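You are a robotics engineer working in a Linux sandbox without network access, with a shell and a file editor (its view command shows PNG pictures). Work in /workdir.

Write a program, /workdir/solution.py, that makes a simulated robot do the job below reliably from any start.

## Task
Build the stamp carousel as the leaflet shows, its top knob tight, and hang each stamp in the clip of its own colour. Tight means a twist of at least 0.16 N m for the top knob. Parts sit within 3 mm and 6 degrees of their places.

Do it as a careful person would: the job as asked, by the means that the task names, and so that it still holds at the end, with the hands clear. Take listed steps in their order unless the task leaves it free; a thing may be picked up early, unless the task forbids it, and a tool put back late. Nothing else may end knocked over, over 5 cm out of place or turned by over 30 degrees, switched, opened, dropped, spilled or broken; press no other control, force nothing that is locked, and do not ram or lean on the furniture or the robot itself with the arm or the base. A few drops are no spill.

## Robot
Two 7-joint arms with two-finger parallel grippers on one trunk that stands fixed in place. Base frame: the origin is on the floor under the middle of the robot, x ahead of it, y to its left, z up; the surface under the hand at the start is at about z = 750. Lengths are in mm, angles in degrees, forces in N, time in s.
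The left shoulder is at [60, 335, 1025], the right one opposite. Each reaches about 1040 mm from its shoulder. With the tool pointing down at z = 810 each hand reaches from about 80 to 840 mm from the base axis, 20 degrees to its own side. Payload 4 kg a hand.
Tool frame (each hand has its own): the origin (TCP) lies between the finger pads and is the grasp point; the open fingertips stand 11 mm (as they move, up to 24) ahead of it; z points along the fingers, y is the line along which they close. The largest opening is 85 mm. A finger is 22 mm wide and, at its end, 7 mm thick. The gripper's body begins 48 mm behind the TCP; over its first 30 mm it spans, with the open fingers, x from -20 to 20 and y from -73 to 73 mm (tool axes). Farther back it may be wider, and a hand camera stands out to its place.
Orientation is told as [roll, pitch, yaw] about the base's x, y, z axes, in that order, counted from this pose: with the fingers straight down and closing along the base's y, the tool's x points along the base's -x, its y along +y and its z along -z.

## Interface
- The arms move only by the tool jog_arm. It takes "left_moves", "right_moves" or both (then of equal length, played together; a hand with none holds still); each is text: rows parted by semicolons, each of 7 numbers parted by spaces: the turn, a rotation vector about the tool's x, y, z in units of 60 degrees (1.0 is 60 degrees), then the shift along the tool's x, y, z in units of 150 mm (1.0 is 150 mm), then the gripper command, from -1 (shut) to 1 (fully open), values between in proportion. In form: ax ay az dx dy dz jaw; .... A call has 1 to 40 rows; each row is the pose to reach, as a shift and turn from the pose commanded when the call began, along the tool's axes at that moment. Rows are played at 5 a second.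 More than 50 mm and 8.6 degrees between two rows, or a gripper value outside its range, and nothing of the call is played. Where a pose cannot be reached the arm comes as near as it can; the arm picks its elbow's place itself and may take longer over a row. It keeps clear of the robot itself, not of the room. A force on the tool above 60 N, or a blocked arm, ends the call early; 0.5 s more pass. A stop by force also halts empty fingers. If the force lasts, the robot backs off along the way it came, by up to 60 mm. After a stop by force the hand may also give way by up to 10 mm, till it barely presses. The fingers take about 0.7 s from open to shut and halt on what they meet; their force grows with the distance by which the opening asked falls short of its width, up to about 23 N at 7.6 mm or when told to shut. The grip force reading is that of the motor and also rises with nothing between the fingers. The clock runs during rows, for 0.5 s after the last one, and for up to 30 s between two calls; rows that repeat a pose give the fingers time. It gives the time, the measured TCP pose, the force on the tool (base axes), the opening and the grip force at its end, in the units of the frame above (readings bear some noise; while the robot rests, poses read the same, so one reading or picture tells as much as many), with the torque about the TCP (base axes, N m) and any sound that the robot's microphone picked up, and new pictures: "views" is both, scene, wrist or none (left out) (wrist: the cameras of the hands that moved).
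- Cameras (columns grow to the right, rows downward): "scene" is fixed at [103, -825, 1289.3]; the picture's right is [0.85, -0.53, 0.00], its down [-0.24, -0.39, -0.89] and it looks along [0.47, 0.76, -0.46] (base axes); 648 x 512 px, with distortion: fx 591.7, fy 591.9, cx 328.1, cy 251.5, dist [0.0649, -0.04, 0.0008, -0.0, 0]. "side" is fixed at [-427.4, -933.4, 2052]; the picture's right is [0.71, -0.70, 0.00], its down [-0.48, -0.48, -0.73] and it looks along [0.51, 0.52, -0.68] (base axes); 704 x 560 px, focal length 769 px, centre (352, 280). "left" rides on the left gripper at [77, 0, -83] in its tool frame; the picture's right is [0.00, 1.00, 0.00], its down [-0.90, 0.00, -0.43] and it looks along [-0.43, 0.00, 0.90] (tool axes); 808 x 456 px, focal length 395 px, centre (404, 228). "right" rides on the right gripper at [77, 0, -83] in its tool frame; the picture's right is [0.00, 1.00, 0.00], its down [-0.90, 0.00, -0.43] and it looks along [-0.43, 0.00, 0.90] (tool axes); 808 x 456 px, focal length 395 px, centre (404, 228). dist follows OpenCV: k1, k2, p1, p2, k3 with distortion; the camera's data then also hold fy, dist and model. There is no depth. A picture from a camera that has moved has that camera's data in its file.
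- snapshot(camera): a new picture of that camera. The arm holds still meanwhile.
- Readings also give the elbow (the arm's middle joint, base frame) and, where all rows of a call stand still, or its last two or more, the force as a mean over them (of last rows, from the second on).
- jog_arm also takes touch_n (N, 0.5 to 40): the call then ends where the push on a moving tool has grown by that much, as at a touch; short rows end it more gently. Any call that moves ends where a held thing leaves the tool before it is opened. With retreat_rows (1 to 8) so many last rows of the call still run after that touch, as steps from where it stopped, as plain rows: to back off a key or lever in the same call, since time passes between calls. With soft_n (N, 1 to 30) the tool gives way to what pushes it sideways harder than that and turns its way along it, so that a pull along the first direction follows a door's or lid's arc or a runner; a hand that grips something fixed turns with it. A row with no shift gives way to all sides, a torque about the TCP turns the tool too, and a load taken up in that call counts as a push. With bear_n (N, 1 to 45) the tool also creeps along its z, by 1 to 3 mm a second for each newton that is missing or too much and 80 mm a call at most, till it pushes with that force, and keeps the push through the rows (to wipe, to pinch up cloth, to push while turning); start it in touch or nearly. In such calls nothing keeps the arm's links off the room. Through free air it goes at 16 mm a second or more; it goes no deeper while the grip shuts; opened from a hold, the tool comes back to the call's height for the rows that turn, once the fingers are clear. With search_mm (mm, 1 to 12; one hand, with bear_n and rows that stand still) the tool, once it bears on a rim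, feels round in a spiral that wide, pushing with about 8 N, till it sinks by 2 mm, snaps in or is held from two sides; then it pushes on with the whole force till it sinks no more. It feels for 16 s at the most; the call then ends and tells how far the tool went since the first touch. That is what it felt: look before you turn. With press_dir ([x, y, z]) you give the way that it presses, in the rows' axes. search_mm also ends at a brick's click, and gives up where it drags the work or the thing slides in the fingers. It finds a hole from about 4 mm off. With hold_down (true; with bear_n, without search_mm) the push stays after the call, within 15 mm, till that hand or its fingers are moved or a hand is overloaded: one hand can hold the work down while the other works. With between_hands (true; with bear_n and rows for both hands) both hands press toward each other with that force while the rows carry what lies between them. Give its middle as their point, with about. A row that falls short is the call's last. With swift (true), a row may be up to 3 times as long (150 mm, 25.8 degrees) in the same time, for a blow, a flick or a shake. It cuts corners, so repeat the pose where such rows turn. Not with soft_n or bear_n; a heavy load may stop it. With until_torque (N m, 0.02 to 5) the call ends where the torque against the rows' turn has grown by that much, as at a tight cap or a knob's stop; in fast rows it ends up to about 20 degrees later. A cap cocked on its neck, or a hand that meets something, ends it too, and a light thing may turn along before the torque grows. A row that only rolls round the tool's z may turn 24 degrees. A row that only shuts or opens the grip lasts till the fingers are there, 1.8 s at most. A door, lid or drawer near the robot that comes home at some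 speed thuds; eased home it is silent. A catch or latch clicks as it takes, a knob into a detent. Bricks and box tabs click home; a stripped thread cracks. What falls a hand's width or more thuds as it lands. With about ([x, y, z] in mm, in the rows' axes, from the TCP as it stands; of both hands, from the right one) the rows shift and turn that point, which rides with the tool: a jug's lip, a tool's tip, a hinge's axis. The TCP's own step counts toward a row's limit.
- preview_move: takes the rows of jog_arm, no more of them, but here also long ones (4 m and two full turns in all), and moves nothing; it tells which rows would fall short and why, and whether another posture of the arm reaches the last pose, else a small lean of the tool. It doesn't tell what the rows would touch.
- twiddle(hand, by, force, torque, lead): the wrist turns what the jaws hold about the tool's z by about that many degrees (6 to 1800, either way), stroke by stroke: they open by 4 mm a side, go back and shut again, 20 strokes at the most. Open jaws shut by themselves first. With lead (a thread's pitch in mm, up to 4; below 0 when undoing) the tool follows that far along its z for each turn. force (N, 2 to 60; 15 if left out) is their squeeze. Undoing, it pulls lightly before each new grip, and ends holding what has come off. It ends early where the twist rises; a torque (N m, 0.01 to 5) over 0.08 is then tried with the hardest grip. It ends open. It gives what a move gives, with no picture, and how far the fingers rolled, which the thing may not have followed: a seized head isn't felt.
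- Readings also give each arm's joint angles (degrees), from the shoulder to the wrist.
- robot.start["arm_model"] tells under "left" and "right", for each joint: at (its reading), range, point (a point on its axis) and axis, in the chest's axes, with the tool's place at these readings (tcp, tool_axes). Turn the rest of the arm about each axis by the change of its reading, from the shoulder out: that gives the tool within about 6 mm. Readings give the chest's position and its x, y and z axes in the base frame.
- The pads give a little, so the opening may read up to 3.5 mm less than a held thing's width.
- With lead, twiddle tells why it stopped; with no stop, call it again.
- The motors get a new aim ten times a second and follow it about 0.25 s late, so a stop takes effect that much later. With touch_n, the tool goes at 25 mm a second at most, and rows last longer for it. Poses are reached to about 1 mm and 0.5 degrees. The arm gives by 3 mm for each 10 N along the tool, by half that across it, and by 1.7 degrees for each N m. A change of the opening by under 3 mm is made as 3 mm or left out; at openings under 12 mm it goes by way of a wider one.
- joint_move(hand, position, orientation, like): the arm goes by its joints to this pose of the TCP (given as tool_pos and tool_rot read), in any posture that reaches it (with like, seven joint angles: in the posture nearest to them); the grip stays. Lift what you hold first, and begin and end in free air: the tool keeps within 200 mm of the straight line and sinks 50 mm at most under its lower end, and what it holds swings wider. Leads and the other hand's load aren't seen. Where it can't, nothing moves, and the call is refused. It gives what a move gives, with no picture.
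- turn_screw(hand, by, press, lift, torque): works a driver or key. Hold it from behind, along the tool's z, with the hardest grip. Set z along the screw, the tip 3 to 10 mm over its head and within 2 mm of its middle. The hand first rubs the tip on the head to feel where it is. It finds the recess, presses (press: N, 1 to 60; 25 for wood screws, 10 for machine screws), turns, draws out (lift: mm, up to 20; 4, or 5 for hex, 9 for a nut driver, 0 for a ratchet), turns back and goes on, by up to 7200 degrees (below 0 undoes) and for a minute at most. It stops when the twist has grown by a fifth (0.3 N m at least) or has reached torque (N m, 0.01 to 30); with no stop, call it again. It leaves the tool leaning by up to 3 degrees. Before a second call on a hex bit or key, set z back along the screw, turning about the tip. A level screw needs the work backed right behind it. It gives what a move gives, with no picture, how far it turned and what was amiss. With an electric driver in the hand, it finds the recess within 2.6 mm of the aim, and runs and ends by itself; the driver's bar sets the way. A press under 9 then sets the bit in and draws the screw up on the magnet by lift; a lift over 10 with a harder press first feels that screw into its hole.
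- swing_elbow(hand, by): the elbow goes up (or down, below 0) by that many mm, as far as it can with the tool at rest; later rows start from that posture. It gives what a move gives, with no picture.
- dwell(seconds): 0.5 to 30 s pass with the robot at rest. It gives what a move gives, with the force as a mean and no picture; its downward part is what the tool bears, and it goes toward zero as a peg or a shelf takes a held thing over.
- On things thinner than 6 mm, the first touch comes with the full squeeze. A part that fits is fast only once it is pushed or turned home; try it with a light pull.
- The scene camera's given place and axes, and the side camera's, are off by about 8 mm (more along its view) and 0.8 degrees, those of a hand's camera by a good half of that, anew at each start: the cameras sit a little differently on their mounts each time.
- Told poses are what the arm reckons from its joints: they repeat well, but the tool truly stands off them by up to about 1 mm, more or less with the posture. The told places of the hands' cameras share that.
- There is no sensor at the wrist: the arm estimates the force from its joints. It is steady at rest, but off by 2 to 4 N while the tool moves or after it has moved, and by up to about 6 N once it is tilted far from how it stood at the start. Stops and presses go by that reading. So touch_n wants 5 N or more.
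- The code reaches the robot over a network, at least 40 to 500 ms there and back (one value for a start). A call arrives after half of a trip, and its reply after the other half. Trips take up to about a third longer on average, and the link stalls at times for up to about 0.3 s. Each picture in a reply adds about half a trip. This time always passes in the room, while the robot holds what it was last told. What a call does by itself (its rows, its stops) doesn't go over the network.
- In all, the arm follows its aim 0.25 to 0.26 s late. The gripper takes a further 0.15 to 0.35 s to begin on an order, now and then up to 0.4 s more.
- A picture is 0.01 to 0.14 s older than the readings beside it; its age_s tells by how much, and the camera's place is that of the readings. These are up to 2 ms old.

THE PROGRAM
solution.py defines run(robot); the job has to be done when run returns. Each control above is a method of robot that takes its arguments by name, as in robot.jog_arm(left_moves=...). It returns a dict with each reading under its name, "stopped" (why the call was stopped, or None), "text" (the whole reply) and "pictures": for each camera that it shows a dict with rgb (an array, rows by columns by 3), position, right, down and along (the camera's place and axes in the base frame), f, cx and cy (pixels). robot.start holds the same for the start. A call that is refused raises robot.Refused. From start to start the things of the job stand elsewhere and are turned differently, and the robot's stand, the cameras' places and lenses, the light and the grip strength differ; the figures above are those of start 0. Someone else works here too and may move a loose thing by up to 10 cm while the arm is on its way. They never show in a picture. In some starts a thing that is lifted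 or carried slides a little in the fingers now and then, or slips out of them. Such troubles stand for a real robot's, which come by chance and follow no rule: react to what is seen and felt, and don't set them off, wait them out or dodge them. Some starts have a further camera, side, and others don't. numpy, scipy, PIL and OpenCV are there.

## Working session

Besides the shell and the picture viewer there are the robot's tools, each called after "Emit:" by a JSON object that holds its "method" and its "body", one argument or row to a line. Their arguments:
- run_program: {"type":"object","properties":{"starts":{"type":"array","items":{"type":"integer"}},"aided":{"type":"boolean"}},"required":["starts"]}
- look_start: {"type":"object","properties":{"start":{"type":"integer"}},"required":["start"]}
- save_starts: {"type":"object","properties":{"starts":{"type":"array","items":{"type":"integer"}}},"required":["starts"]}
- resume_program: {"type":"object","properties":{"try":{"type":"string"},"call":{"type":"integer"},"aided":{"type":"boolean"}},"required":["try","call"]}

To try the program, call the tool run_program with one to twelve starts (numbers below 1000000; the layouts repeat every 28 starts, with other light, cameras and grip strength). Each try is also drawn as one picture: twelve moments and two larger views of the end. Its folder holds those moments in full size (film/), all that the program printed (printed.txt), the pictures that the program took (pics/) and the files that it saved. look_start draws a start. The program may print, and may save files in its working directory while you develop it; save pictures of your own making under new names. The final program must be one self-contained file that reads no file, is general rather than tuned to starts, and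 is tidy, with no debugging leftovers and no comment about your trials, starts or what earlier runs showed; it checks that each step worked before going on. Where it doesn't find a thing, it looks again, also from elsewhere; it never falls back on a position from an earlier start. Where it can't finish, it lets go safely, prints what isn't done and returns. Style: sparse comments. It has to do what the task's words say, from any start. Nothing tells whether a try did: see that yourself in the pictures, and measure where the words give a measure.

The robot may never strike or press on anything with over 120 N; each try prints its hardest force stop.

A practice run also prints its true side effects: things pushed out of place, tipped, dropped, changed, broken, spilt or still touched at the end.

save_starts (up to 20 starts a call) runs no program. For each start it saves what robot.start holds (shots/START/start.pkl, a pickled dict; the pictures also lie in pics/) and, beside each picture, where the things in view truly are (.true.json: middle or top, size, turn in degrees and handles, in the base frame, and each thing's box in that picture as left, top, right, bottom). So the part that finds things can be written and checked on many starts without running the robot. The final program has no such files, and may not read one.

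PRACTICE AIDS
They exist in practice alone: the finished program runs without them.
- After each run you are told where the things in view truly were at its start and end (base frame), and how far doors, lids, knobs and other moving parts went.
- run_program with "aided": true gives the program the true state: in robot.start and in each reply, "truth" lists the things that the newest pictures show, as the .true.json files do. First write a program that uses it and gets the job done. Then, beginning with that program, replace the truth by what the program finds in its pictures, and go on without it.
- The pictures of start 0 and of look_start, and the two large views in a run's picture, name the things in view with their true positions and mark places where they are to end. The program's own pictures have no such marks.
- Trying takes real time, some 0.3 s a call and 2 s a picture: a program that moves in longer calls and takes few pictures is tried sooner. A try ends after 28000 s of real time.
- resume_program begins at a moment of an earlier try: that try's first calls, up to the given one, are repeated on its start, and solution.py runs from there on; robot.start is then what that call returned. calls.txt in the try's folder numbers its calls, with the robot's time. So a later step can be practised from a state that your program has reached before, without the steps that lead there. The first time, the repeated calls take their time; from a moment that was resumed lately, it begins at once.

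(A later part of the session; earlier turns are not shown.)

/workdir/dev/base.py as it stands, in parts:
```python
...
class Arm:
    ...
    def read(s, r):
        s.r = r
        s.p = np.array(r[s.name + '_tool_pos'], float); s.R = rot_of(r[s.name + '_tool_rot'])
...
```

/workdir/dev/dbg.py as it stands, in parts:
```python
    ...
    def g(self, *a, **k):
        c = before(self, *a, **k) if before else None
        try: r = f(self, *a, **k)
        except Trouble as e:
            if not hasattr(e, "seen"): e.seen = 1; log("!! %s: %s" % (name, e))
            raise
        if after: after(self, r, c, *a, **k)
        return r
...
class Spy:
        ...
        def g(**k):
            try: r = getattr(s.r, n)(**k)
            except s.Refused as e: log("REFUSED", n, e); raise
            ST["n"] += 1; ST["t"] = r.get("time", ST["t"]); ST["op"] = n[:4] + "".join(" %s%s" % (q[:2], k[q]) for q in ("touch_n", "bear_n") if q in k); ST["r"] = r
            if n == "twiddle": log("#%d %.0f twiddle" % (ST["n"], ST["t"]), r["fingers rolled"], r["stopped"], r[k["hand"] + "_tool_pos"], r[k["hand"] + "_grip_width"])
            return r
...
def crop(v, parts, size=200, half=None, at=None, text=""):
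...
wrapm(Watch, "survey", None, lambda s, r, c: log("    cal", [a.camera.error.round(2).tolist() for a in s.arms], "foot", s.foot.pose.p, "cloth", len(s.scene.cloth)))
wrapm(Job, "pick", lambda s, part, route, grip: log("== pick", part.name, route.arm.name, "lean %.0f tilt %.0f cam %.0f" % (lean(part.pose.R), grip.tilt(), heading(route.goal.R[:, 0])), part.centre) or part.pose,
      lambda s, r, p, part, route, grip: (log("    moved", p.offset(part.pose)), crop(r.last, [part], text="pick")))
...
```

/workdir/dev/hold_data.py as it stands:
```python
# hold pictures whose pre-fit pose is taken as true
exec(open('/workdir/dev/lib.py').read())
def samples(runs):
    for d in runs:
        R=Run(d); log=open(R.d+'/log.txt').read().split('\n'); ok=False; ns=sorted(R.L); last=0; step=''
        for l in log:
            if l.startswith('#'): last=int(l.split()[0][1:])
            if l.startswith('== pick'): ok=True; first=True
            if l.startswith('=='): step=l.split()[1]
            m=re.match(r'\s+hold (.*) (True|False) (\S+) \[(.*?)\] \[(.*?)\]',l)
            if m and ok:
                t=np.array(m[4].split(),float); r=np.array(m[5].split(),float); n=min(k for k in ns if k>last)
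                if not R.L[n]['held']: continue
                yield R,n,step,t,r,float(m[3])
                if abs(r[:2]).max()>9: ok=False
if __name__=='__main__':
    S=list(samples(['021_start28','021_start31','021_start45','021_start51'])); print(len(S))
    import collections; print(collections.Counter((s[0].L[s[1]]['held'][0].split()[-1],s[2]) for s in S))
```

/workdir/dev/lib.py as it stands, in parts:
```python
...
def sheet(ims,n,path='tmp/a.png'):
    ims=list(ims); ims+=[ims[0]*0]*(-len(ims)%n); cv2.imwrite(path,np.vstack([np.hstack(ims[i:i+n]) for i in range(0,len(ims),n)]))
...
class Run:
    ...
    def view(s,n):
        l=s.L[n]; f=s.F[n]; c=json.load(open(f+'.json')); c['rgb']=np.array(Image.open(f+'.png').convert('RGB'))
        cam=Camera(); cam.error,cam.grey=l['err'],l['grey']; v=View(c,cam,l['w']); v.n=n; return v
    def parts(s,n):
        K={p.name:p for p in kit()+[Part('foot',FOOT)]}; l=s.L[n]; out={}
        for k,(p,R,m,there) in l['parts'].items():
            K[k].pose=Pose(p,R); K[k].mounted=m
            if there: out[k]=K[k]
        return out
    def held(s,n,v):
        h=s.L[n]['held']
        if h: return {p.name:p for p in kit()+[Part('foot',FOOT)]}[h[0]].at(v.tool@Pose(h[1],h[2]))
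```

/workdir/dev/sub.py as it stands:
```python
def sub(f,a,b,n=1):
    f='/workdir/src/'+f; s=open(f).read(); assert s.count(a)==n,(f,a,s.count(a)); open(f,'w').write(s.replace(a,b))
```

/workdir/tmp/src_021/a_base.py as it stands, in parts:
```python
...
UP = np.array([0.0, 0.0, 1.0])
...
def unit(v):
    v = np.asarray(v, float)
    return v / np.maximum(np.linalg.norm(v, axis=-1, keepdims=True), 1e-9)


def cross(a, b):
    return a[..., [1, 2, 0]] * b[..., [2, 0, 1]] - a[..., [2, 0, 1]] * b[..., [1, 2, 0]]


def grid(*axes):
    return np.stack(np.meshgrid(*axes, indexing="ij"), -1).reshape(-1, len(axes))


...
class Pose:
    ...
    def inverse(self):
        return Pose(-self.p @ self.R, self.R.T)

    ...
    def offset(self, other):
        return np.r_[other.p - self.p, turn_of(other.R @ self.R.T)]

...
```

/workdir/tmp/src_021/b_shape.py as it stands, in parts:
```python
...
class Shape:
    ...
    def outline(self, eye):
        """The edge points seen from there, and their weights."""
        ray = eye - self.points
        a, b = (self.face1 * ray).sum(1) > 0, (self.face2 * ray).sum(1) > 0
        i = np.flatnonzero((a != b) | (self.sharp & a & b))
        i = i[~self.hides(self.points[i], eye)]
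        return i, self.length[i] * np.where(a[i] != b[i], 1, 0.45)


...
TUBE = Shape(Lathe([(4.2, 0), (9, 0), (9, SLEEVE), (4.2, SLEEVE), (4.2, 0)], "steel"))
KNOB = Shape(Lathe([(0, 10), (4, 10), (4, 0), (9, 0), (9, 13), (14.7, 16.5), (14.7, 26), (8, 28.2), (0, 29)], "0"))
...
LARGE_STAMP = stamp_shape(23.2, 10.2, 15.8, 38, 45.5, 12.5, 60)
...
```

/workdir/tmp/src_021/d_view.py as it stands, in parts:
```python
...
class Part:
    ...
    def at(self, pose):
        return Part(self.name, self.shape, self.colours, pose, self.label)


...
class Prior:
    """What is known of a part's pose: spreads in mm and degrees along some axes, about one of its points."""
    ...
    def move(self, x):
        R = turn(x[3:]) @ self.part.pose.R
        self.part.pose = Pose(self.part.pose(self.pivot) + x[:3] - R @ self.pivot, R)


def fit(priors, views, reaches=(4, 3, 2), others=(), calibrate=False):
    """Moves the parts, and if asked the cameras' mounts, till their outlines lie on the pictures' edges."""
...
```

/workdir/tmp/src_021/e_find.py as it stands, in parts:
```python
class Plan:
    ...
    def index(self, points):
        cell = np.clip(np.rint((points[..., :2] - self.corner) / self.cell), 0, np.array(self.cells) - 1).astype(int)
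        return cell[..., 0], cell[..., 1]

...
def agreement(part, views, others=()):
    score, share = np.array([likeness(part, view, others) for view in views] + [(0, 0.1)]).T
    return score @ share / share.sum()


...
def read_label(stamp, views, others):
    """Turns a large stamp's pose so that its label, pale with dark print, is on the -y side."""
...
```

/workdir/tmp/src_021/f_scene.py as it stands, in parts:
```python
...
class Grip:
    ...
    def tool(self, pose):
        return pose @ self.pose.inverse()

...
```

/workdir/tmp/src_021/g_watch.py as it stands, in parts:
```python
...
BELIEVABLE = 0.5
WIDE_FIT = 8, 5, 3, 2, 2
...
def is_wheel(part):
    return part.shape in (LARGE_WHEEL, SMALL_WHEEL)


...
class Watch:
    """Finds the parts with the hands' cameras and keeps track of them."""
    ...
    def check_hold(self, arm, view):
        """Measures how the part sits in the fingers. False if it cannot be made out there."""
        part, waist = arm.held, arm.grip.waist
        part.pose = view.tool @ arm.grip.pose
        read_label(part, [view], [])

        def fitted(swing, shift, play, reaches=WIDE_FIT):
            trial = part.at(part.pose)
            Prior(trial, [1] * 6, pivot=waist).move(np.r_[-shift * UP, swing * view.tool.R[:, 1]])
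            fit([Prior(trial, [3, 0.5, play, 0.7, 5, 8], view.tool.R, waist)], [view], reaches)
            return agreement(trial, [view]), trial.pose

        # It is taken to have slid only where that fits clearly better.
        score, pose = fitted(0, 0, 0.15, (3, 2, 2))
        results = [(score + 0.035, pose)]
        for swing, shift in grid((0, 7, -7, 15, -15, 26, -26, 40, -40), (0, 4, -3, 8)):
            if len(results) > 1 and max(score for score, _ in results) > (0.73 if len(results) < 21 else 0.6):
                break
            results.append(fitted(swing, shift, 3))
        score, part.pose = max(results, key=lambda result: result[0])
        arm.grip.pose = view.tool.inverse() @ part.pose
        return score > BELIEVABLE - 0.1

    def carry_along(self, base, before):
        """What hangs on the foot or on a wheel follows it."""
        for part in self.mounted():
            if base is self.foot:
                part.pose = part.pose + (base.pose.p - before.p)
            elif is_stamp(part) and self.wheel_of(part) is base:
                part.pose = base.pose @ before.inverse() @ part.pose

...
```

```bash
cd /workdir; export OMP_NUM_THREADS=1 OPENBLAS_NUM_THREADS=1; cat > tmp/p.py <<'E'
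exec(open('/workdir/dev/sub.py').read())
sub('b_shape.py','''        return i, self.length[i] * np.where(a[i] != b[i], 1, 0.45)''',
'''        broadside = np.linalg.norm(cross(self.tangents[i], unit(ray[i])), axis=1)
        return i, self.length[i] * broadside * np.where(a[i] != b[i], 1, 0.45)''')
s=open('/workdir/src/g_watch.py').read()
a=s.index('        part, waist = arm.held, arm.grip.waist'); b=s.index('    def carry_along')
s=s[:a]+'''        part, waist, others = arm.held, arm.grip.waist, self.scene.parts
        part.pose = view.tool @ arm.grip.pose
        read_label(part, [view], others)
        expected = outline(part, view, others)[2].sum() + 1e-6

        def fitted(swing, shift, play, reaches=WIDE_FIT):
            trial = part.at(part.pose)
            Prior(trial, [1] * 6, pivot=waist).move(np.r_[-shift * UP, swing * view.tool.R[:, 1]])
            fit([Prior(trial, [3, 0.5, play, 0.7, 5, 8], view.tool.R, waist)], [view], reaches, others)
            # A pose gains nothing by hiding edges, and large swings are unlikely.
            shown = min(1, outline(trial, view, others)[2].sum() / expected)
            swung = abs(part.pose.offset(trial.pose)[3:] @ view.tool.R[:, 1])
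            return agreement(trial, [view], others) * math.sqrt(shown) - swung / 400, trial.pose

        score, pose = fitted(0, 0, 0.15, (3, 2, 2))
        results = [(score + 0.035, pose)]
        for swing, shift in grid((0, 8, -8, 18, -18), (0, 4, -3, 8)):
            if len(results) > 1 and max(score for score, _ in results) > 0.73:
                break
            results.append(fitted(swing, shift, 3))
        score, part.pose = max(results, key=lambda result: result[0])
        arm.grip.pose = view.tool.inverse() @ part.pose
        return score > BELIEVABLE - 0.1

'''+s[b:]
open('/workdir/src/g_watch.py','w').write(s)
E
python tmp/p.py; cat > dev/t_hold2.py <<'E'
import sys
exec(open('/workdir/dev/hold_data.py').read().split("if __name__")[0])
from types import SimpleNamespace as NS
rng=np.random.default_rng(1); out=[]; cnt=[0,0,0]; t0=time.time()
def check(R,n,v,pert):
    h=R.held(n,v); H=R.L[n]['held']; g=Pose(H[1],H[2]); waist=H[3]; h.label=20 if h.shape is LARGE_STAMP else 0
    if pert is not None: Prior(h,[1]*6,pivot=waist).move(pert)
    arm=NS(held=h,grip=NS(pose=v.tool.inverse()@h.pose,waist=waist)); me=NS(scene=NS(parts=list(R.parts(n).values())))
    ok=Watch.check_hold(me,arm,v); return ok,np.r_[arm.grip.pose(waist)-g(waist),g.offset(arm.grip.pose)[3:]],h,me.scene.parts
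for R,n,step,t,r,s in samples(sys.argv[1].split(',')):
    if step=='hang' and 'hang' not in sys.argv: continue
    v=R.view(n); ok,e,h,O=check(R,n,v,None); name=h.name; cnt[0]+=1
    z=0 if h.shape in (TUBE,KNOB) else 1
    if not ok or abs(e[:3]).max()>1.5 or abs(e[3:5]).max()>3 or z*abs(e[5])>4:
        print(R.d[-2:],n,name,step,'STAY',ok,'%.2f'%agreement(h,[v],O),e.round(1),'old',t,r); cnt[1]+=1; im=crop(v,[h],200); cv2.putText(im,'%s %d'%(R.d[-2:],n),(2,12),0,.5,(0,255,255)); out.append(im)
    if 'pert' in sys.argv and not is_wheel(h):
        p=np.r_[UP*rng.uniform(0,6),v.tool.R[:,1]*rng.uniform(-12,12)+h.pose.R[:,2]*rng.uniform(-12,12)]
        ok,e2,h,O=check(R,n,v,p); d=e2-e
        if not ok or abs(d[:3]).max()>2 or abs(d[3:5]).max()>4 or z*abs(d[5])>5: print('   ',R.d[-2:],n,name,step,'PERT',ok,'%.2f'%agreement(h,[v],O),d.round(1),'p %.1f %.0f %.0f'%(p[2],p[3:]@v.tool.R[:,1],p[3:]@h.pose.R[:,2]),'tilt %.0f'%np.degrees(np.arctan2(R.L[n]['held'][2][0,2],-R.L[n]['held'][2][2,2]))); cnt[2]+=1
print(cnt,'%.0fs'%(time.time()-t0))
if out: sheet(out[:40],8,'tmp/a%s.png'%sys.argv[1][-2:])
E
(python dev/t_hold2.py 021_start28,021_start31 pert > tmp/o1.txt &  python dev/t_hold2.py 021_start45,021_start51 pert > tmp/o2.txt; wait); cat tmp/o1.txt tmp/o2.txt | cut -c1-170
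```

```text
    28 148 red stamp pick PERT True 0.63 [ 0.1 -0.  -0.2  9.4  0.3 -5.7] p 1.7 -8 11 tilt 58
    28 279 green stamp approach PERT True 0.72 [ 1.4  0.1 -2.3  0.2 -0.6  0. ] p 5.4 -2 2 tilt 0
    28 349 knob pick PERT True 0.55 [ 0.  -0.  -0.1 -5.9 -0.3  5.1] p 5.0 -11 8 tilt -125
    28 372 knob pick PERT True 0.81 [ 0.7 -0.1 -0.7 -2.2 -4.2  0.4] p 4.1 -8 -2 tilt 58
28 376 knob put_down STAY True 0.80 [ 0.2 -0.1 -0.1 -0.  -3.4 -1.8] old [ 0.2 -0.1 -0.1] [ 0.  -3.4 -1.8]
    28 503 teal stamp pick PERT True 0.57 [-0.3  0.   0.4  5.9  0.3 -3.4] p 5.8 7 7 tilt 58
    28 509 teal stamp put_down PERT True 0.67 [-0.1  0.   0.   8.2  0.4 -5. ] p 4.6 2 10 tilt 58
    28 550 pink stamp pick PERT True 0.54 [ 0.1 -0.  -0.1 -7.7  0.4  4.9] p 4.6 1 -8 tilt 58
    31 42 blue stamp put_down PERT True 0.62 [  0.4   0.   -1.8 -10.5  -1.1  -0.2] p 1.9 -2 11 tilt -89
    31 217 yellow stamp pick PERT True 0.67 [ 4.3 -0.  -5.4  1.  17.6 -3.9] p 0.5 11 1 tilt 58
31 240 yellow stamp approach STAY True 0.69 [-0.7 -0.  -0.1 -0.3  0.5 -6.7] old [-0.7 -0.  -0.1] [-0.3  0.5 -6.6]
    31 286 blue stamp put_down PERT True 0.62 [0.1 0.1 0.4 9.9 9.9 5. ] p 5.1 10 -11 tilt -58
    31 358 second sleeve pick PERT True 0.61 [-0.3 -0.   0.5 11.2 -0.5  0.1] p 3.9 3 -11 tilt -90
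    31 362 second sleeve put_down PERT True 0.52 [-0.2 -0.   0.3  8.3 -0.3  0. ] p 2.6 4 -8 tilt -90
    31 379 second sleeve pick PERT True 0.82 [-0.3  0.   0.5  7.9  0.2  7.8] p 2.3 -12 -10 tilt -45
    31 614 purple stamp put_down PERT True 0.73 [ 0.3  0.2 -0.6  4.4  0.2  3.2] p 0.4 -11 -7 tilt -45
31 667 purple stamp pick STAY True 0.51 [-1.2 -0.1  7.1  0.1 -2.8 -0.6] old [ 3.  -0.1  0.8] [-0.3 16.2  0.3]
    31 667 purple stamp pick PERT True 0.60 [ 3.5 -0.2 -5.5  5.8 14.7 -3.6] p 1.6 2 7 tilt 58
    31 781 purple stamp pick PERT True 0.72 [ 0.7  0.3 -1.8  7.1  0.6  5.5] p 3.7 -0 -11 tilt -45
    31 785 purple stamp put_down PERT True 0.69 [ 0.6 -0.2 -1.2 -5.7 -0.7 -4.7] p 5.0 -11 8 tilt -45
    31 861 purple stamp pick PERT True 0.57 [ 0.1  0.  -0.2 10.   0.4 -6.1] p 5.7 7 11 tilt 58
31 884 teal stamp pick STAY True 0.63 [-0.8 -0.1  1.3 -0.6 -6.  -0.7] old [-0.8 -0.1  1.3] [-0.6 -6.  -0.7]
    31 884 teal stamp pick PERT True 0.59 [ 0.2 -0.  -0.3 -8.   0.7  4.3] p 3.7 -6 -9 tilt 58
    31 942 teal stamp pick PERT True 0.52 [-0.6 -0.   0.9  4.2 -4.3 -1.4] p 3.9 -5 5 tilt 58
    31 963 teal stamp pick PERT True 0.62 [ 1.5 -0.  -2.4 -0.1 -0.5 -0.8] p 2.4 -3 11 tilt 0
[154, 4, 21] 74s
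    45 37 teal stamp pick PERT True 0.76 [ 0.2  0.1 -0.4  5.1  0.6  4.6] p 3.1 11 -8 tilt -45
    45 155 red stamp put_down PERT True 0.77 [-0.2 -0.2  0.5 -9.5  0.6 -5.1] p 1.7 -8 11 tilt -58
    45 231 yellow stamp pick PERT True 0.62 [ 0.6  0.1 -0.8  3.4  6.1 -2. ] p 0.9 8 4 tilt 58
    45 300 yellow stamp put_down PERT True 0.67 [-0.7  0.   1.9 -3.8  4.3  3.3] p 4.3 8 -5 tilt 46
    45 354 yellow stamp pick PERT True 0.69 [ 0.4 -0.  -0.1  7.2  4.4 -6.8] p 0.1 4 10 tilt 45
    45 359 yellow stamp put_down PERT True 0.67 [-0.4  0.1  1.3  3.   3.3 -5.6] p 5.0 9 4 tilt 46
    45 473 yellow stamp pick PERT True 0.67 [ 0.2  0.3 -0.4 -5.4  0.3 -1.3] p 2.1 1 -7 tilt 45
    45 479 yellow stamp put_down PERT True 0.65 [-0.7 -0.1  1.5 -3.7  0.7  6.5] p 6.0 -6 -6 tilt 45
    45 562 green stamp put_down PERT True 0.60 [-0.9  0.   1.3  6.5 -0.   0. ] p 5.8 7 7 tilt 89
    45 579 green stamp pick PERT True 0.69 [-0.1 -0.5  0.3 -7.3  0.1 -3.1] p 4.6 2 10 tilt -58
    45 583 green stamp put_down PERT True 0.56 [ 0.1  0.5 -0.2  7.3  0.   2.9] p 4.1 -0 -10 tilt -57
    45 722 yellow stamp put_down PERT True 0.72 [ 0.  -0.3 -0.  -4.4  0.1 -1.8] p 5.1 -9 6 tilt -58
    45 841 second sleeve pick PERT True 0.79 [ 0.8 -0.  -1.2 10.6  0.8 -0.1] p 1.9 -2 11 tilt 90
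    45 845 second sleeve put_down PERT True 0.74 [ 0.7 -0.  -0.8  6.2  0.5 -0.1] p 1.2 12 6 tilt 90
45 863 second sleeve pick STAY True 0.76 [ 0.7 -0.  -1.6 -0.   0.8 -0.3] old [1.3 0.1 3.9] [ 0.1 21.8 -0.8]
51 61 first sleeve pick STAY True 0.67 [ 1.1  0.   1.6  0.1 -0.   0.5] old [2.3 0.  0. ] [ 0.1 -0.6 -4. ]
51 64 first sleeve approach STAY True 0.83 [-1.6  0.   2.1 -0.1  0.7  1.9] old [-1.1  0.   1.5] [-0.2  0.5 -1.6]
    51 139 red stamp pick PERT True 0.74 [-0.2  0.3  0.4  9.3  0.3  4.8] p 5.3 -4 -12 tilt -58
    51 145 red stamp put_down PERT True 0.77 [-0.2  0.4  0.3  8.3 -0.2  3.8] p 5.0 -10 -10 tilt -58
    51 198 red stamp pick PERT True 0.76 [-0.   0.3  0.2  7.1  0.1  3.5] p 5.6 3 -9 tilt -58
    51 204 red stamp put_down PERT True 0.73 [-0.1  0.2 -0.3  8.2 -1.6  4.5] p 0.7 -1 -10 tilt -58
51 293 red stamp pick STAY True 0.70 [  0.8   0.1  -0.9   0.8 -17.6   1.5] old [ 0.4  0.1 -0.3] [  0.4 -18.    1.2]
    51 293 red stamp pick PERT True 0.62 [ -0.7   0.6   0.9 -10.4  -1.4   0.7] p 0.1 -11 11 tilt -115
    51 318 red stamp put_down PERT True 0.74 [ 0.9  0.6 -1.6  4.6 -1.2  2.5] p 4.5 -10 -8 tilt -45
    51 406 blue stamp pick PERT True 0.64 [ 0.2 -0.  -0.3 -5.5  0.1  3.3] p 0.4 -11 -7 tilt 58
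    51 412 blue stamp put_down PERT True 0.69 [  0.2   0.   -0.3 -10.9   0.6   6.1] p 0.8 11 -12 tilt 59
51 432 blue stamp approach STAY True 0.73 [-0.2 -0.   0.   0.2  0.   5.7] old [-0.2  0.  -0. ] [0.2 0.  5.7]
    51 635 green stamp put_down PERT True 0.57 [ 0.2  0.  -0.2 11.3  0.3  0.1] p 5.7 8 12 tilt 90
    51 656 green stamp put_down PERT True 0.68 [ 0.7  0.1 -0.9 -8.   2.6  3.3] p 3.7 -6 -9 tilt 58
    51 709 green stamp pick PERT True 0.73 [-0.4 -0.3  1.7 -9.3  9.1 -3.8] p 1.7 11 11 tilt -58
    51 787 yellow stamp pick PERT True 0.65 [-1.6  0.   2.6 -7.6 -0.8  3.9] p 4.4 9 -11 tilt 45
51 791 yellow stamp put_down STAY True 0.70 [-1.9 -0.1  3.  -0.2 -0.2 -0.3] old [-2.6 -0.2  4.1] [-0.1 -1.3 -0.1]
    51 900 green stamp put_down PERT True 0.63 [ 0.4 -0.  -0.5 -6.2  0.1 -0.2] p 3.4 9 -7 tilt 90
    51 917 red stamp pick PERT True 0.78 [ 0.2  0.3 -0.5  6.3  0.2  3. ] p 0.6 -2 -9 tilt -58
    51 923 red stamp put_down PERT True 0.75 [-0.   0.3  0.1  7.1  0.3  3.4] p 3.3 2 -9 tilt -57
    51 982 red stamp put_down PERT True 0.74 [-0.6  0.5  2.1  9.8  6.6  3.9] p 3.3 10 -12 tilt -58
    51 1022 green stamp pick PERT True 0.76 [ 0.2 -0.3 -0.5 -5.2 -0.5 -2.2] p 4.3 5 7 tilt -58
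    51 1026 green stamp put_down PERT True 0.73 [ 0.2 -0.2 -0.8 -5.5 -0.2 -2.8] p 1.6 3 7 tilt -58
51 1046 green stamp approach STAY True 0.71 [-0.1  0.   0.  -0.1  0.2  7.7] old [-0.1  0.1 -0. ] [-0.1  0.2  7.7]
51 1048 green stamp approach STAY True 0.73 [ 0.5  0.   3.4 -0.2 -0.2  2.2] old [0.5 0.  3.4] [-0.2 -0.2  2.2]
    51 1075 knob pick PERT True 0.76 [ 0.1  0.  -0.1 -4.7 -0.4 -4.7] p 0.1 -5 7 tilt -45
    51 1126 second sleeve pick PERT True 0.79 [ 0.  -0.  -0.   8.7  0.   0. ] p 5.6 9 -9 tilt -90
    51 1147 second sleeve pick PERT True 0.82 [ 1.   0.  -1.5  4.8  0.5 -3.1] p 0.2 -8 6 tilt 58
51 1153 second sleeve put_down STAY True 0.84 [ 1.3  0.  -2.1  0.   2.3  0. ] old [ 1.2  0.  -2. ] [0.  2.3 0. ]
    51 1153 second sleeve put_down PERT True 0.84 [ 0.   0.  -0.  -4.7 -0.   3. ] p 0.5 -5 -6 tilt 58
    51 1210 knob pick PERT True 0.74 [ 0.1  0.  -0.6 -0.1  4.7  3.1] p 1.9 5 1 tilt 0
[180, 9, 37] 81s
```

```bash
cd /workdir; export OMP_NUM_THREADS=1 OPENBLAS_NUM_THREADS=1; cat > tmp/p.py <<'E'
exec(open('/workdir/dev/sub.py').read())
sub('g_watch.py','''        expected = outline(part, view, others)[2].sum() + 1e-6
''','''        expected = outline(part, view, others)[2].sum() + 1e-6
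        jaws, axis = view.tool.R[:, 1], part.pose.R[:, 2]
        axes = np.c_[cross(jaws, axis), jaws, axis]
''')
sub('g_watch.py','swing * view.tool.R[:, 1]])','swing * jaws])')
sub('g_watch.py','0.7, 5, 8], view.tool.R, waist)','0.7, 5, 8], axes, waist)')
sub('g_watch.py','[3:] @ view.tool.R[:, 1])','[3:] @ jaws)')
E
python tmp/p.py; (python dev/t_hold2.py 021_start28,021_start31 pert > tmp/o1.txt &  python dev/t_hold2.py 021_start45,021_start51 pert > tmp/o2.txt; wait); cat tmp/o1.txt tmp/o2.txt | cut -c1-170
```

```text
    28 279 green stamp approach PERT True 0.72 [ 1.4  0.1 -2.3  0.2 -0.6  0. ] p 5.4 -2 2 tilt 0
    28 349 knob pick PERT True 0.54 [ 0.5 -0.  -0.6 -5.3  0.   4.5] p 5.0 -11 8 tilt -125
    28 355 knob put_down PERT True 0.67 [-0.2  0.   0.2  4.3 -0.2 -3.1] p 1.0 -3 -4 tilt -125
28 376 knob put_down STAY True 0.78 [ 0.1 -0.1  0.1 -1.  -3.1  0.4] old [ 0.2 -0.1 -0.1] [ 0.  -3.4 -1.8]
    28 376 knob put_down PERT True 0.79 [ 0.  -0.   0.  -4.2 -0.7  2.1] p 0.0 -6 -2 tilt 58
    28 425 orange stamp approach PERT True 0.66 [ 0.8  0.3 -2.1  0.6  0.2  0.2] p 6.0 -6 -6 tilt 0
    28 503 teal stamp pick PERT True 0.60 [ 0.6  0.  -1.   0.3  4.1 -0.7] p 5.8 7 7 tilt 58
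    31 217 yellow stamp pick PERT True 0.65 [ 0.5  0.1 -0.7  0.1  4.3 -0. ] p 0.5 11 1 tilt 58
31 240 yellow stamp approach STAY True 0.69 [-0.7 -0.  -0.1 -0.3  0.5 -6.7] old [-0.7 -0.  -0.1] [-0.3  0.5 -6.6]
31 286 blue stamp put_down STAY True 0.69 [ 0.9  0.2 -1.8 -3.4 -2.6 -2.5] old [-0.1  0.3 -0.2] [-0.4  0.2 -0.8]
    31 286 blue stamp put_down PERT True 0.62 [-1.4 -0.3  1.9 13.7  3.1  7.9] p 5.1 11 -11 tilt -58
    31 358 second sleeve pick PERT True 0.61 [ 0.3 -0.1 -0.4 12.4  0.6  0.1] p 3.9 3 -11 tilt -90
    31 362 second sleeve put_down PERT True 0.53 [-0.  -0.   0.   9.8 -0.   0. ] p 2.6 4 -8 tilt -90
    31 379 second sleeve pick PERT True 0.82 [ 0.2  0.2 -0.2 10.2 -0.6  9.6] p 2.3 -12 -10 tilt -45
    31 494 orange stamp approach PERT True 0.71 [ 2.1  0.2 -3.5  0.5 -0.6  0.1] p 4.8 7 10 tilt 0
31 667 purple stamp pick STAY True 0.63 [ 2.3 -0.1  1.7 -7.2 13.2  4.1] old [ 3.  -0.1  0.8] [-0.3 16.2  0.3]
    31 667 purple stamp pick PERT True 0.60 [  1.3  -0.   -1.7  13.7   5.9 -11.1] p 1.6 2 7 tilt 58
31 884 teal stamp pick STAY True 0.67 [-0.9 -0.1  1.4 -1.1 -6.1 -0.3] old [-0.8 -0.1  1.3] [-0.6 -6.  -0.7]
31 888 teal stamp put_down STAY True 0.70 [ 0.3  0.1  0.6  3.   0.1 -0.7] old [0.6 0.1 0. ] [0.6 0.7 0.4]
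    31 942 teal stamp pick PERT True 0.51 [-0.1  0.3  6.2 -0.5 -7.4  0.3] p 3.9 -5 5 tilt 58
[154, 6, 14] 69s
    45 155 red stamp put_down PERT True 0.80 [-0.  -0.2 -0.  -4.1  0.  -1.9] p 1.7 -8 11 tilt -58
    45 231 yellow stamp pick PERT True 0.66 [ 3.  -0.1 -4.1  3.6 13.7 -2.5] p 0.9 8 4 tilt 58
    45 354 yellow stamp pick PERT True 0.69 [ 0.2 -0.   0.2  6.4  4.1 -6.2] p 0.1 4 10 tilt 45
45 359 yellow stamp put_down STAY True 0.64 [-0.   0.1 -0.  -3.6  1.   3.3] old [-0.1  0.   0.1] [-0.3  0.5  0.9]
45 479 yellow stamp put_down STAY True 0.65 [-0.   0.1  0.  -3.7  1.1  3.6] old [-0.7  0.   1.8] [-0.   5.6  0.3]
    45 841 second sleeve pick PERT True 0.80 [ 0.7  0.  -1.  16.2  0.6 -0. ] p 1.9 -2 11 tilt 90
    45 845 second sleeve put_down PERT True 0.76 [ 0.6 -0.  -0.8 10.4  0.5 -0.1] p 1.2 12 6 tilt 90
45 863 second sleeve pick STAY True 0.76 [ 0.7 -0.  -1.6 -0.4  0.7  0.1] old [1.3 0.1 3.9] [ 0.1 21.8 -0.8]
51 61 first sleeve pick STAY True 0.67 [ 1.1  0.   1.6  0.1 -0.   0.5] old [2.3 0.  0. ] [ 0.1 -0.6 -4. ]
51 64 first sleeve approach STAY True 0.83 [-1.6  0.   2.1 -0.1  0.7  2. ] old [-1.1  0.   1.5] [-0.2  0.5 -1.6]
    51 139 red stamp pick PERT True 0.75 [ 0.4  0.2 -1.   6.7  0.3  3.5] p 5.3 -4 -11 tilt -58
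    51 145 red stamp put_down PERT True 0.78 [-0.5  0.2  0.5  7.5 -0.9  4.1] p 5.0 -10 -10 tilt -58
51 293 red stamp pick STAY True 0.71 [  0.8   0.2  -0.8   0.8 -17.6   1.3] old [ 0.4  0.1 -0.3] [  0.4 -18.    1.2]
    51 412 blue stamp put_down PERT True 0.71 [ 0.4 -0.1 -0.6 -4.9  1.1  1.3] p 0.8 11 -12 tilt 59
51 432 blue stamp approach STAY True 0.73 [-0.2 -0.   0.   0.2  0.   5.7] old [-0.2  0.  -0. ] [0.2 0.  5.7]
    51 709 green stamp pick PERT True 0.73 [-0.1  0.   1.1 -0.3  9.3 -0.1] p 1.7 11 11 tilt -58
    51 787 yellow stamp pick PERT True 0.73 [-1.5 -0.1  2.5 -1.9 -0.1  0.2] p 4.4 9 -11 tilt 45
51 791 yellow stamp put_down STAY True 0.70 [-1.6 -0.1  2.5 -0.1 -0.1 -0.2] old [-2.6 -0.2  4.1] [-0.1 -1.3 -0.1]
51 917 red stamp pick STAY True 0.78 [ 0.8 -0.  -0.8  3.1 -0.4  2.3] old [ 0.5 -0.1 -0. ] [ 0.7 -0.5  1. ]
    51 982 red stamp put_down PERT True 0.76 [-0.4 -0.1  1.4 -1.7  4.8 -0.7] p 3.3 10 -12 tilt -58
51 1046 green stamp approach STAY True 0.71 [-0.1  0.   0.  -0.1  0.2  7.7] old [-0.1  0.1 -0. ] [-0.1  0.2  7.7]
51 1048 green stamp approach STAY True 0.73 [ 0.5 -0.   3.4 -0.2 -0.2  2.2] old [0.5 0.  3.4] [-0.2 -0.2  2.2]
    51 1075 knob pick PERT True 0.78 [-0.1  0.   0.1 -6.8 -0.4 -7. ] p 0.1 -5 7 tilt -45
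    51 1126 second sleeve pick PERT True 0.78 [ 0.6 -0.1 -0.7 12.2  0.9  0.1] p 5.6 9 -9 tilt -90
51 1147 second sleeve pick STAY True 0.82 [-0.4 -0.  -0.6  3.7  0.4 -2.1] old [-0.7  0.  -0. ] [0.  0.1 0.2]
51 1153 second sleeve put_down STAY True 0.84 [ 1.3  0.  -2.1  0.1  2.3 -0. ] old [ 1.2  0.  -2. ] [0.  2.3 0. ]
    51 1153 second sleeve put_down PERT True 0.84 [ 0.  -0.  -0.  -7.4 -0.   4.9] p 0.5 -5 -6 tilt 58
[180, 13, 14] 75s
```

```bash
cd /workdir; export OMP_NUM_THREADS=1 OPENBLAS_NUM_THREADS=1; cat > tmp/v.py <<'E'
exec(open('dev/lib.py').read())
ims=[]
for d,ns in (('021_start31',(658,661,667,671,676,878,884,888)),('021_start45',(225,231,237,242))):
  R=Run(d); print([n for n in R.L if ns[0]-3<n<ns[0]+25])
  for n in ns:
    n=min(R.L,key=lambda k:abs(k-n)); v=R.view(n); h=R.held(n,v); P=R.parts(n)
    p=h or min(P.values(),key=lambda p:np.linalg.norm(p.centre-v.tool.p))
    im=crop(v,[p],380,half=42); cv2.putText(im,'%d'%n,(2,12),0,.5,(0,255,255)); ims.append(im)
sheet(ims,4)
E
python tmp/v.py; grep -n -A26 'pick purple stamp right lean 93 tilt 58 cam -71' runs/021_start31/log.txt | cut -c1-130
```

```text
[656, 658, 661, 667, 671, 676, 681]
[225, 231, 235, 240, 244, 246, 248]
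766:== pick purple stamp right lean 93 tilt 58 cam -71 [ 445.5 -131.3  761.9]
767-#657 1418 r join [ 461.4 -176.3  866.9] miss [-0.1  0.5  0.2] 0.2 F[3 2 1] w85.1 
768-#659 1420 r jog_ [ 461.4 -176.3  816. ] miss [-0.7 -0.1 -0.2] 0.2 F[3 1 0] w34.6 
769-#660 1421 r jog_ [ 461.4 -176.3  816. ] miss [-0.6 -0.2 -0.1] 0.2 F[3 1 0] w34.6 
770-#662 1422 r jog_ [ 458.6 -167.1  800.9] miss [-0.4 -0.4  0.1] 0.1 F[ 2 -1  0] w34.6 
771-#663 1423 r jog_ to10 [ 454.1 -154.2  780. ] miss [-0.5  0.4 -0.3] 0.1 F[ 1  0 -1] w34.6 
772-#664 1425 r jog_ [ 454.1 -154.2  780. ] miss [-0.5  0.3 -0.2] 0.1 F[ 1  1 -1] w22.8 
773-    moved [ 1.4 -2.4 -0.3 -1.4 -0.8  0.1]
774-#665 1426 r jog_ [ 454.1 -154.2  792. ] miss [-0.2  0.3  0.1] 0.1 F[ 1  1 -1] w22.8 
775-#666 1427 r jog_ [ 454.1 -154.2  850. ] miss [-0.3 -0.1  0.5] 0.1 F[ 1  2 -2] w22.8 
776-    hold purple stamp True 0.61 [ 3.  -0.1  0.8] [-0.3 16.2  0.3] label 0.00
777-== put_down cpu 106 wall 2272
778-#668 1428 r jog_ [ 454.1 -154.2  884.1] miss [ 0.5 -0.9  0.1] 0.1 F[ 3  2 -1] w22.8 
779-#669 1439 r join [ 450.7 -152.7  892.2] miss [ 0.2  0.4 -0. ] 0.3 F[2 1 0] w22.8 
780-#670 1440 r jog_ [ 450.7 -152.7  835.2] miss [-0.4 -0.2 -0.3] 0.4 F[ 3  0 -1] w22.8 
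781-    hold purple stamp True 0.64 [-0.   0.   0.1] [ 0.1 -0.9  1.2] label 0.00
782-#672 1441 r jog_ [ 450.9 -152.8  808. ] miss [ 0.2  0.2 -0.8] 0.1 F[3 1 0] w22.8 
783-#673 1442 r jog_ to6 [ 450.9 -152.8  799. ] miss [ 0.4 -0.1  4.4] 0.1 F[3 0 2] w22.8 stopped in row 3 (right hand): the force 
784-#674 1443 r jog_ [ 451.3 -152.9  803.4] miss [0. 0. 0.] 0.0 F[3 0 0] w31.2 
785-#675 1445 r jog_ [ 460.3 -182.1  836.4] miss [-0.3 -0.8 -0.1] 0.1 F[ 2  2 -1] w31.2 
786-== pick purple stamp right lean 0 tilt 0 cam -71 [ 446.7 -135.7  777.8]
787-#677 1446 r jog_ [ 460.3 -182.1  866.6] miss [-1.1 -0.3  0.3] 0.1 F[3 1 0] w31.2 
788-#678 1459 r join [ 446.7 -135.9  864.7] miss [-0.   0.5  0.2] 0.3 F[ 0  0 -1] w31.2 
789-#679 1460 r jog_ [ 446.7 -135.9  857.1] miss [-0.3 -0.1 -0.2] 0.3 F[1 0 0] w34.6 
790-#680 1461 r jog_ [ 446.7 -135.9  857.1] miss [-0.2 -0.1 -0. ] 0.3 F[1 0 0] w34.6 
791-#682 1462 r jog_ [ 446.3 -135.2  835.9] miss [ 0.  -0.5 -0.2] 0.2 F[1 0 0] w34.6 
792-#683 1464 r jog_ to10 [ 446.2 -135.1  810.9] miss [-0.4 -0.1  0.1] 0.2 F[3 0 0] w34.6 
```

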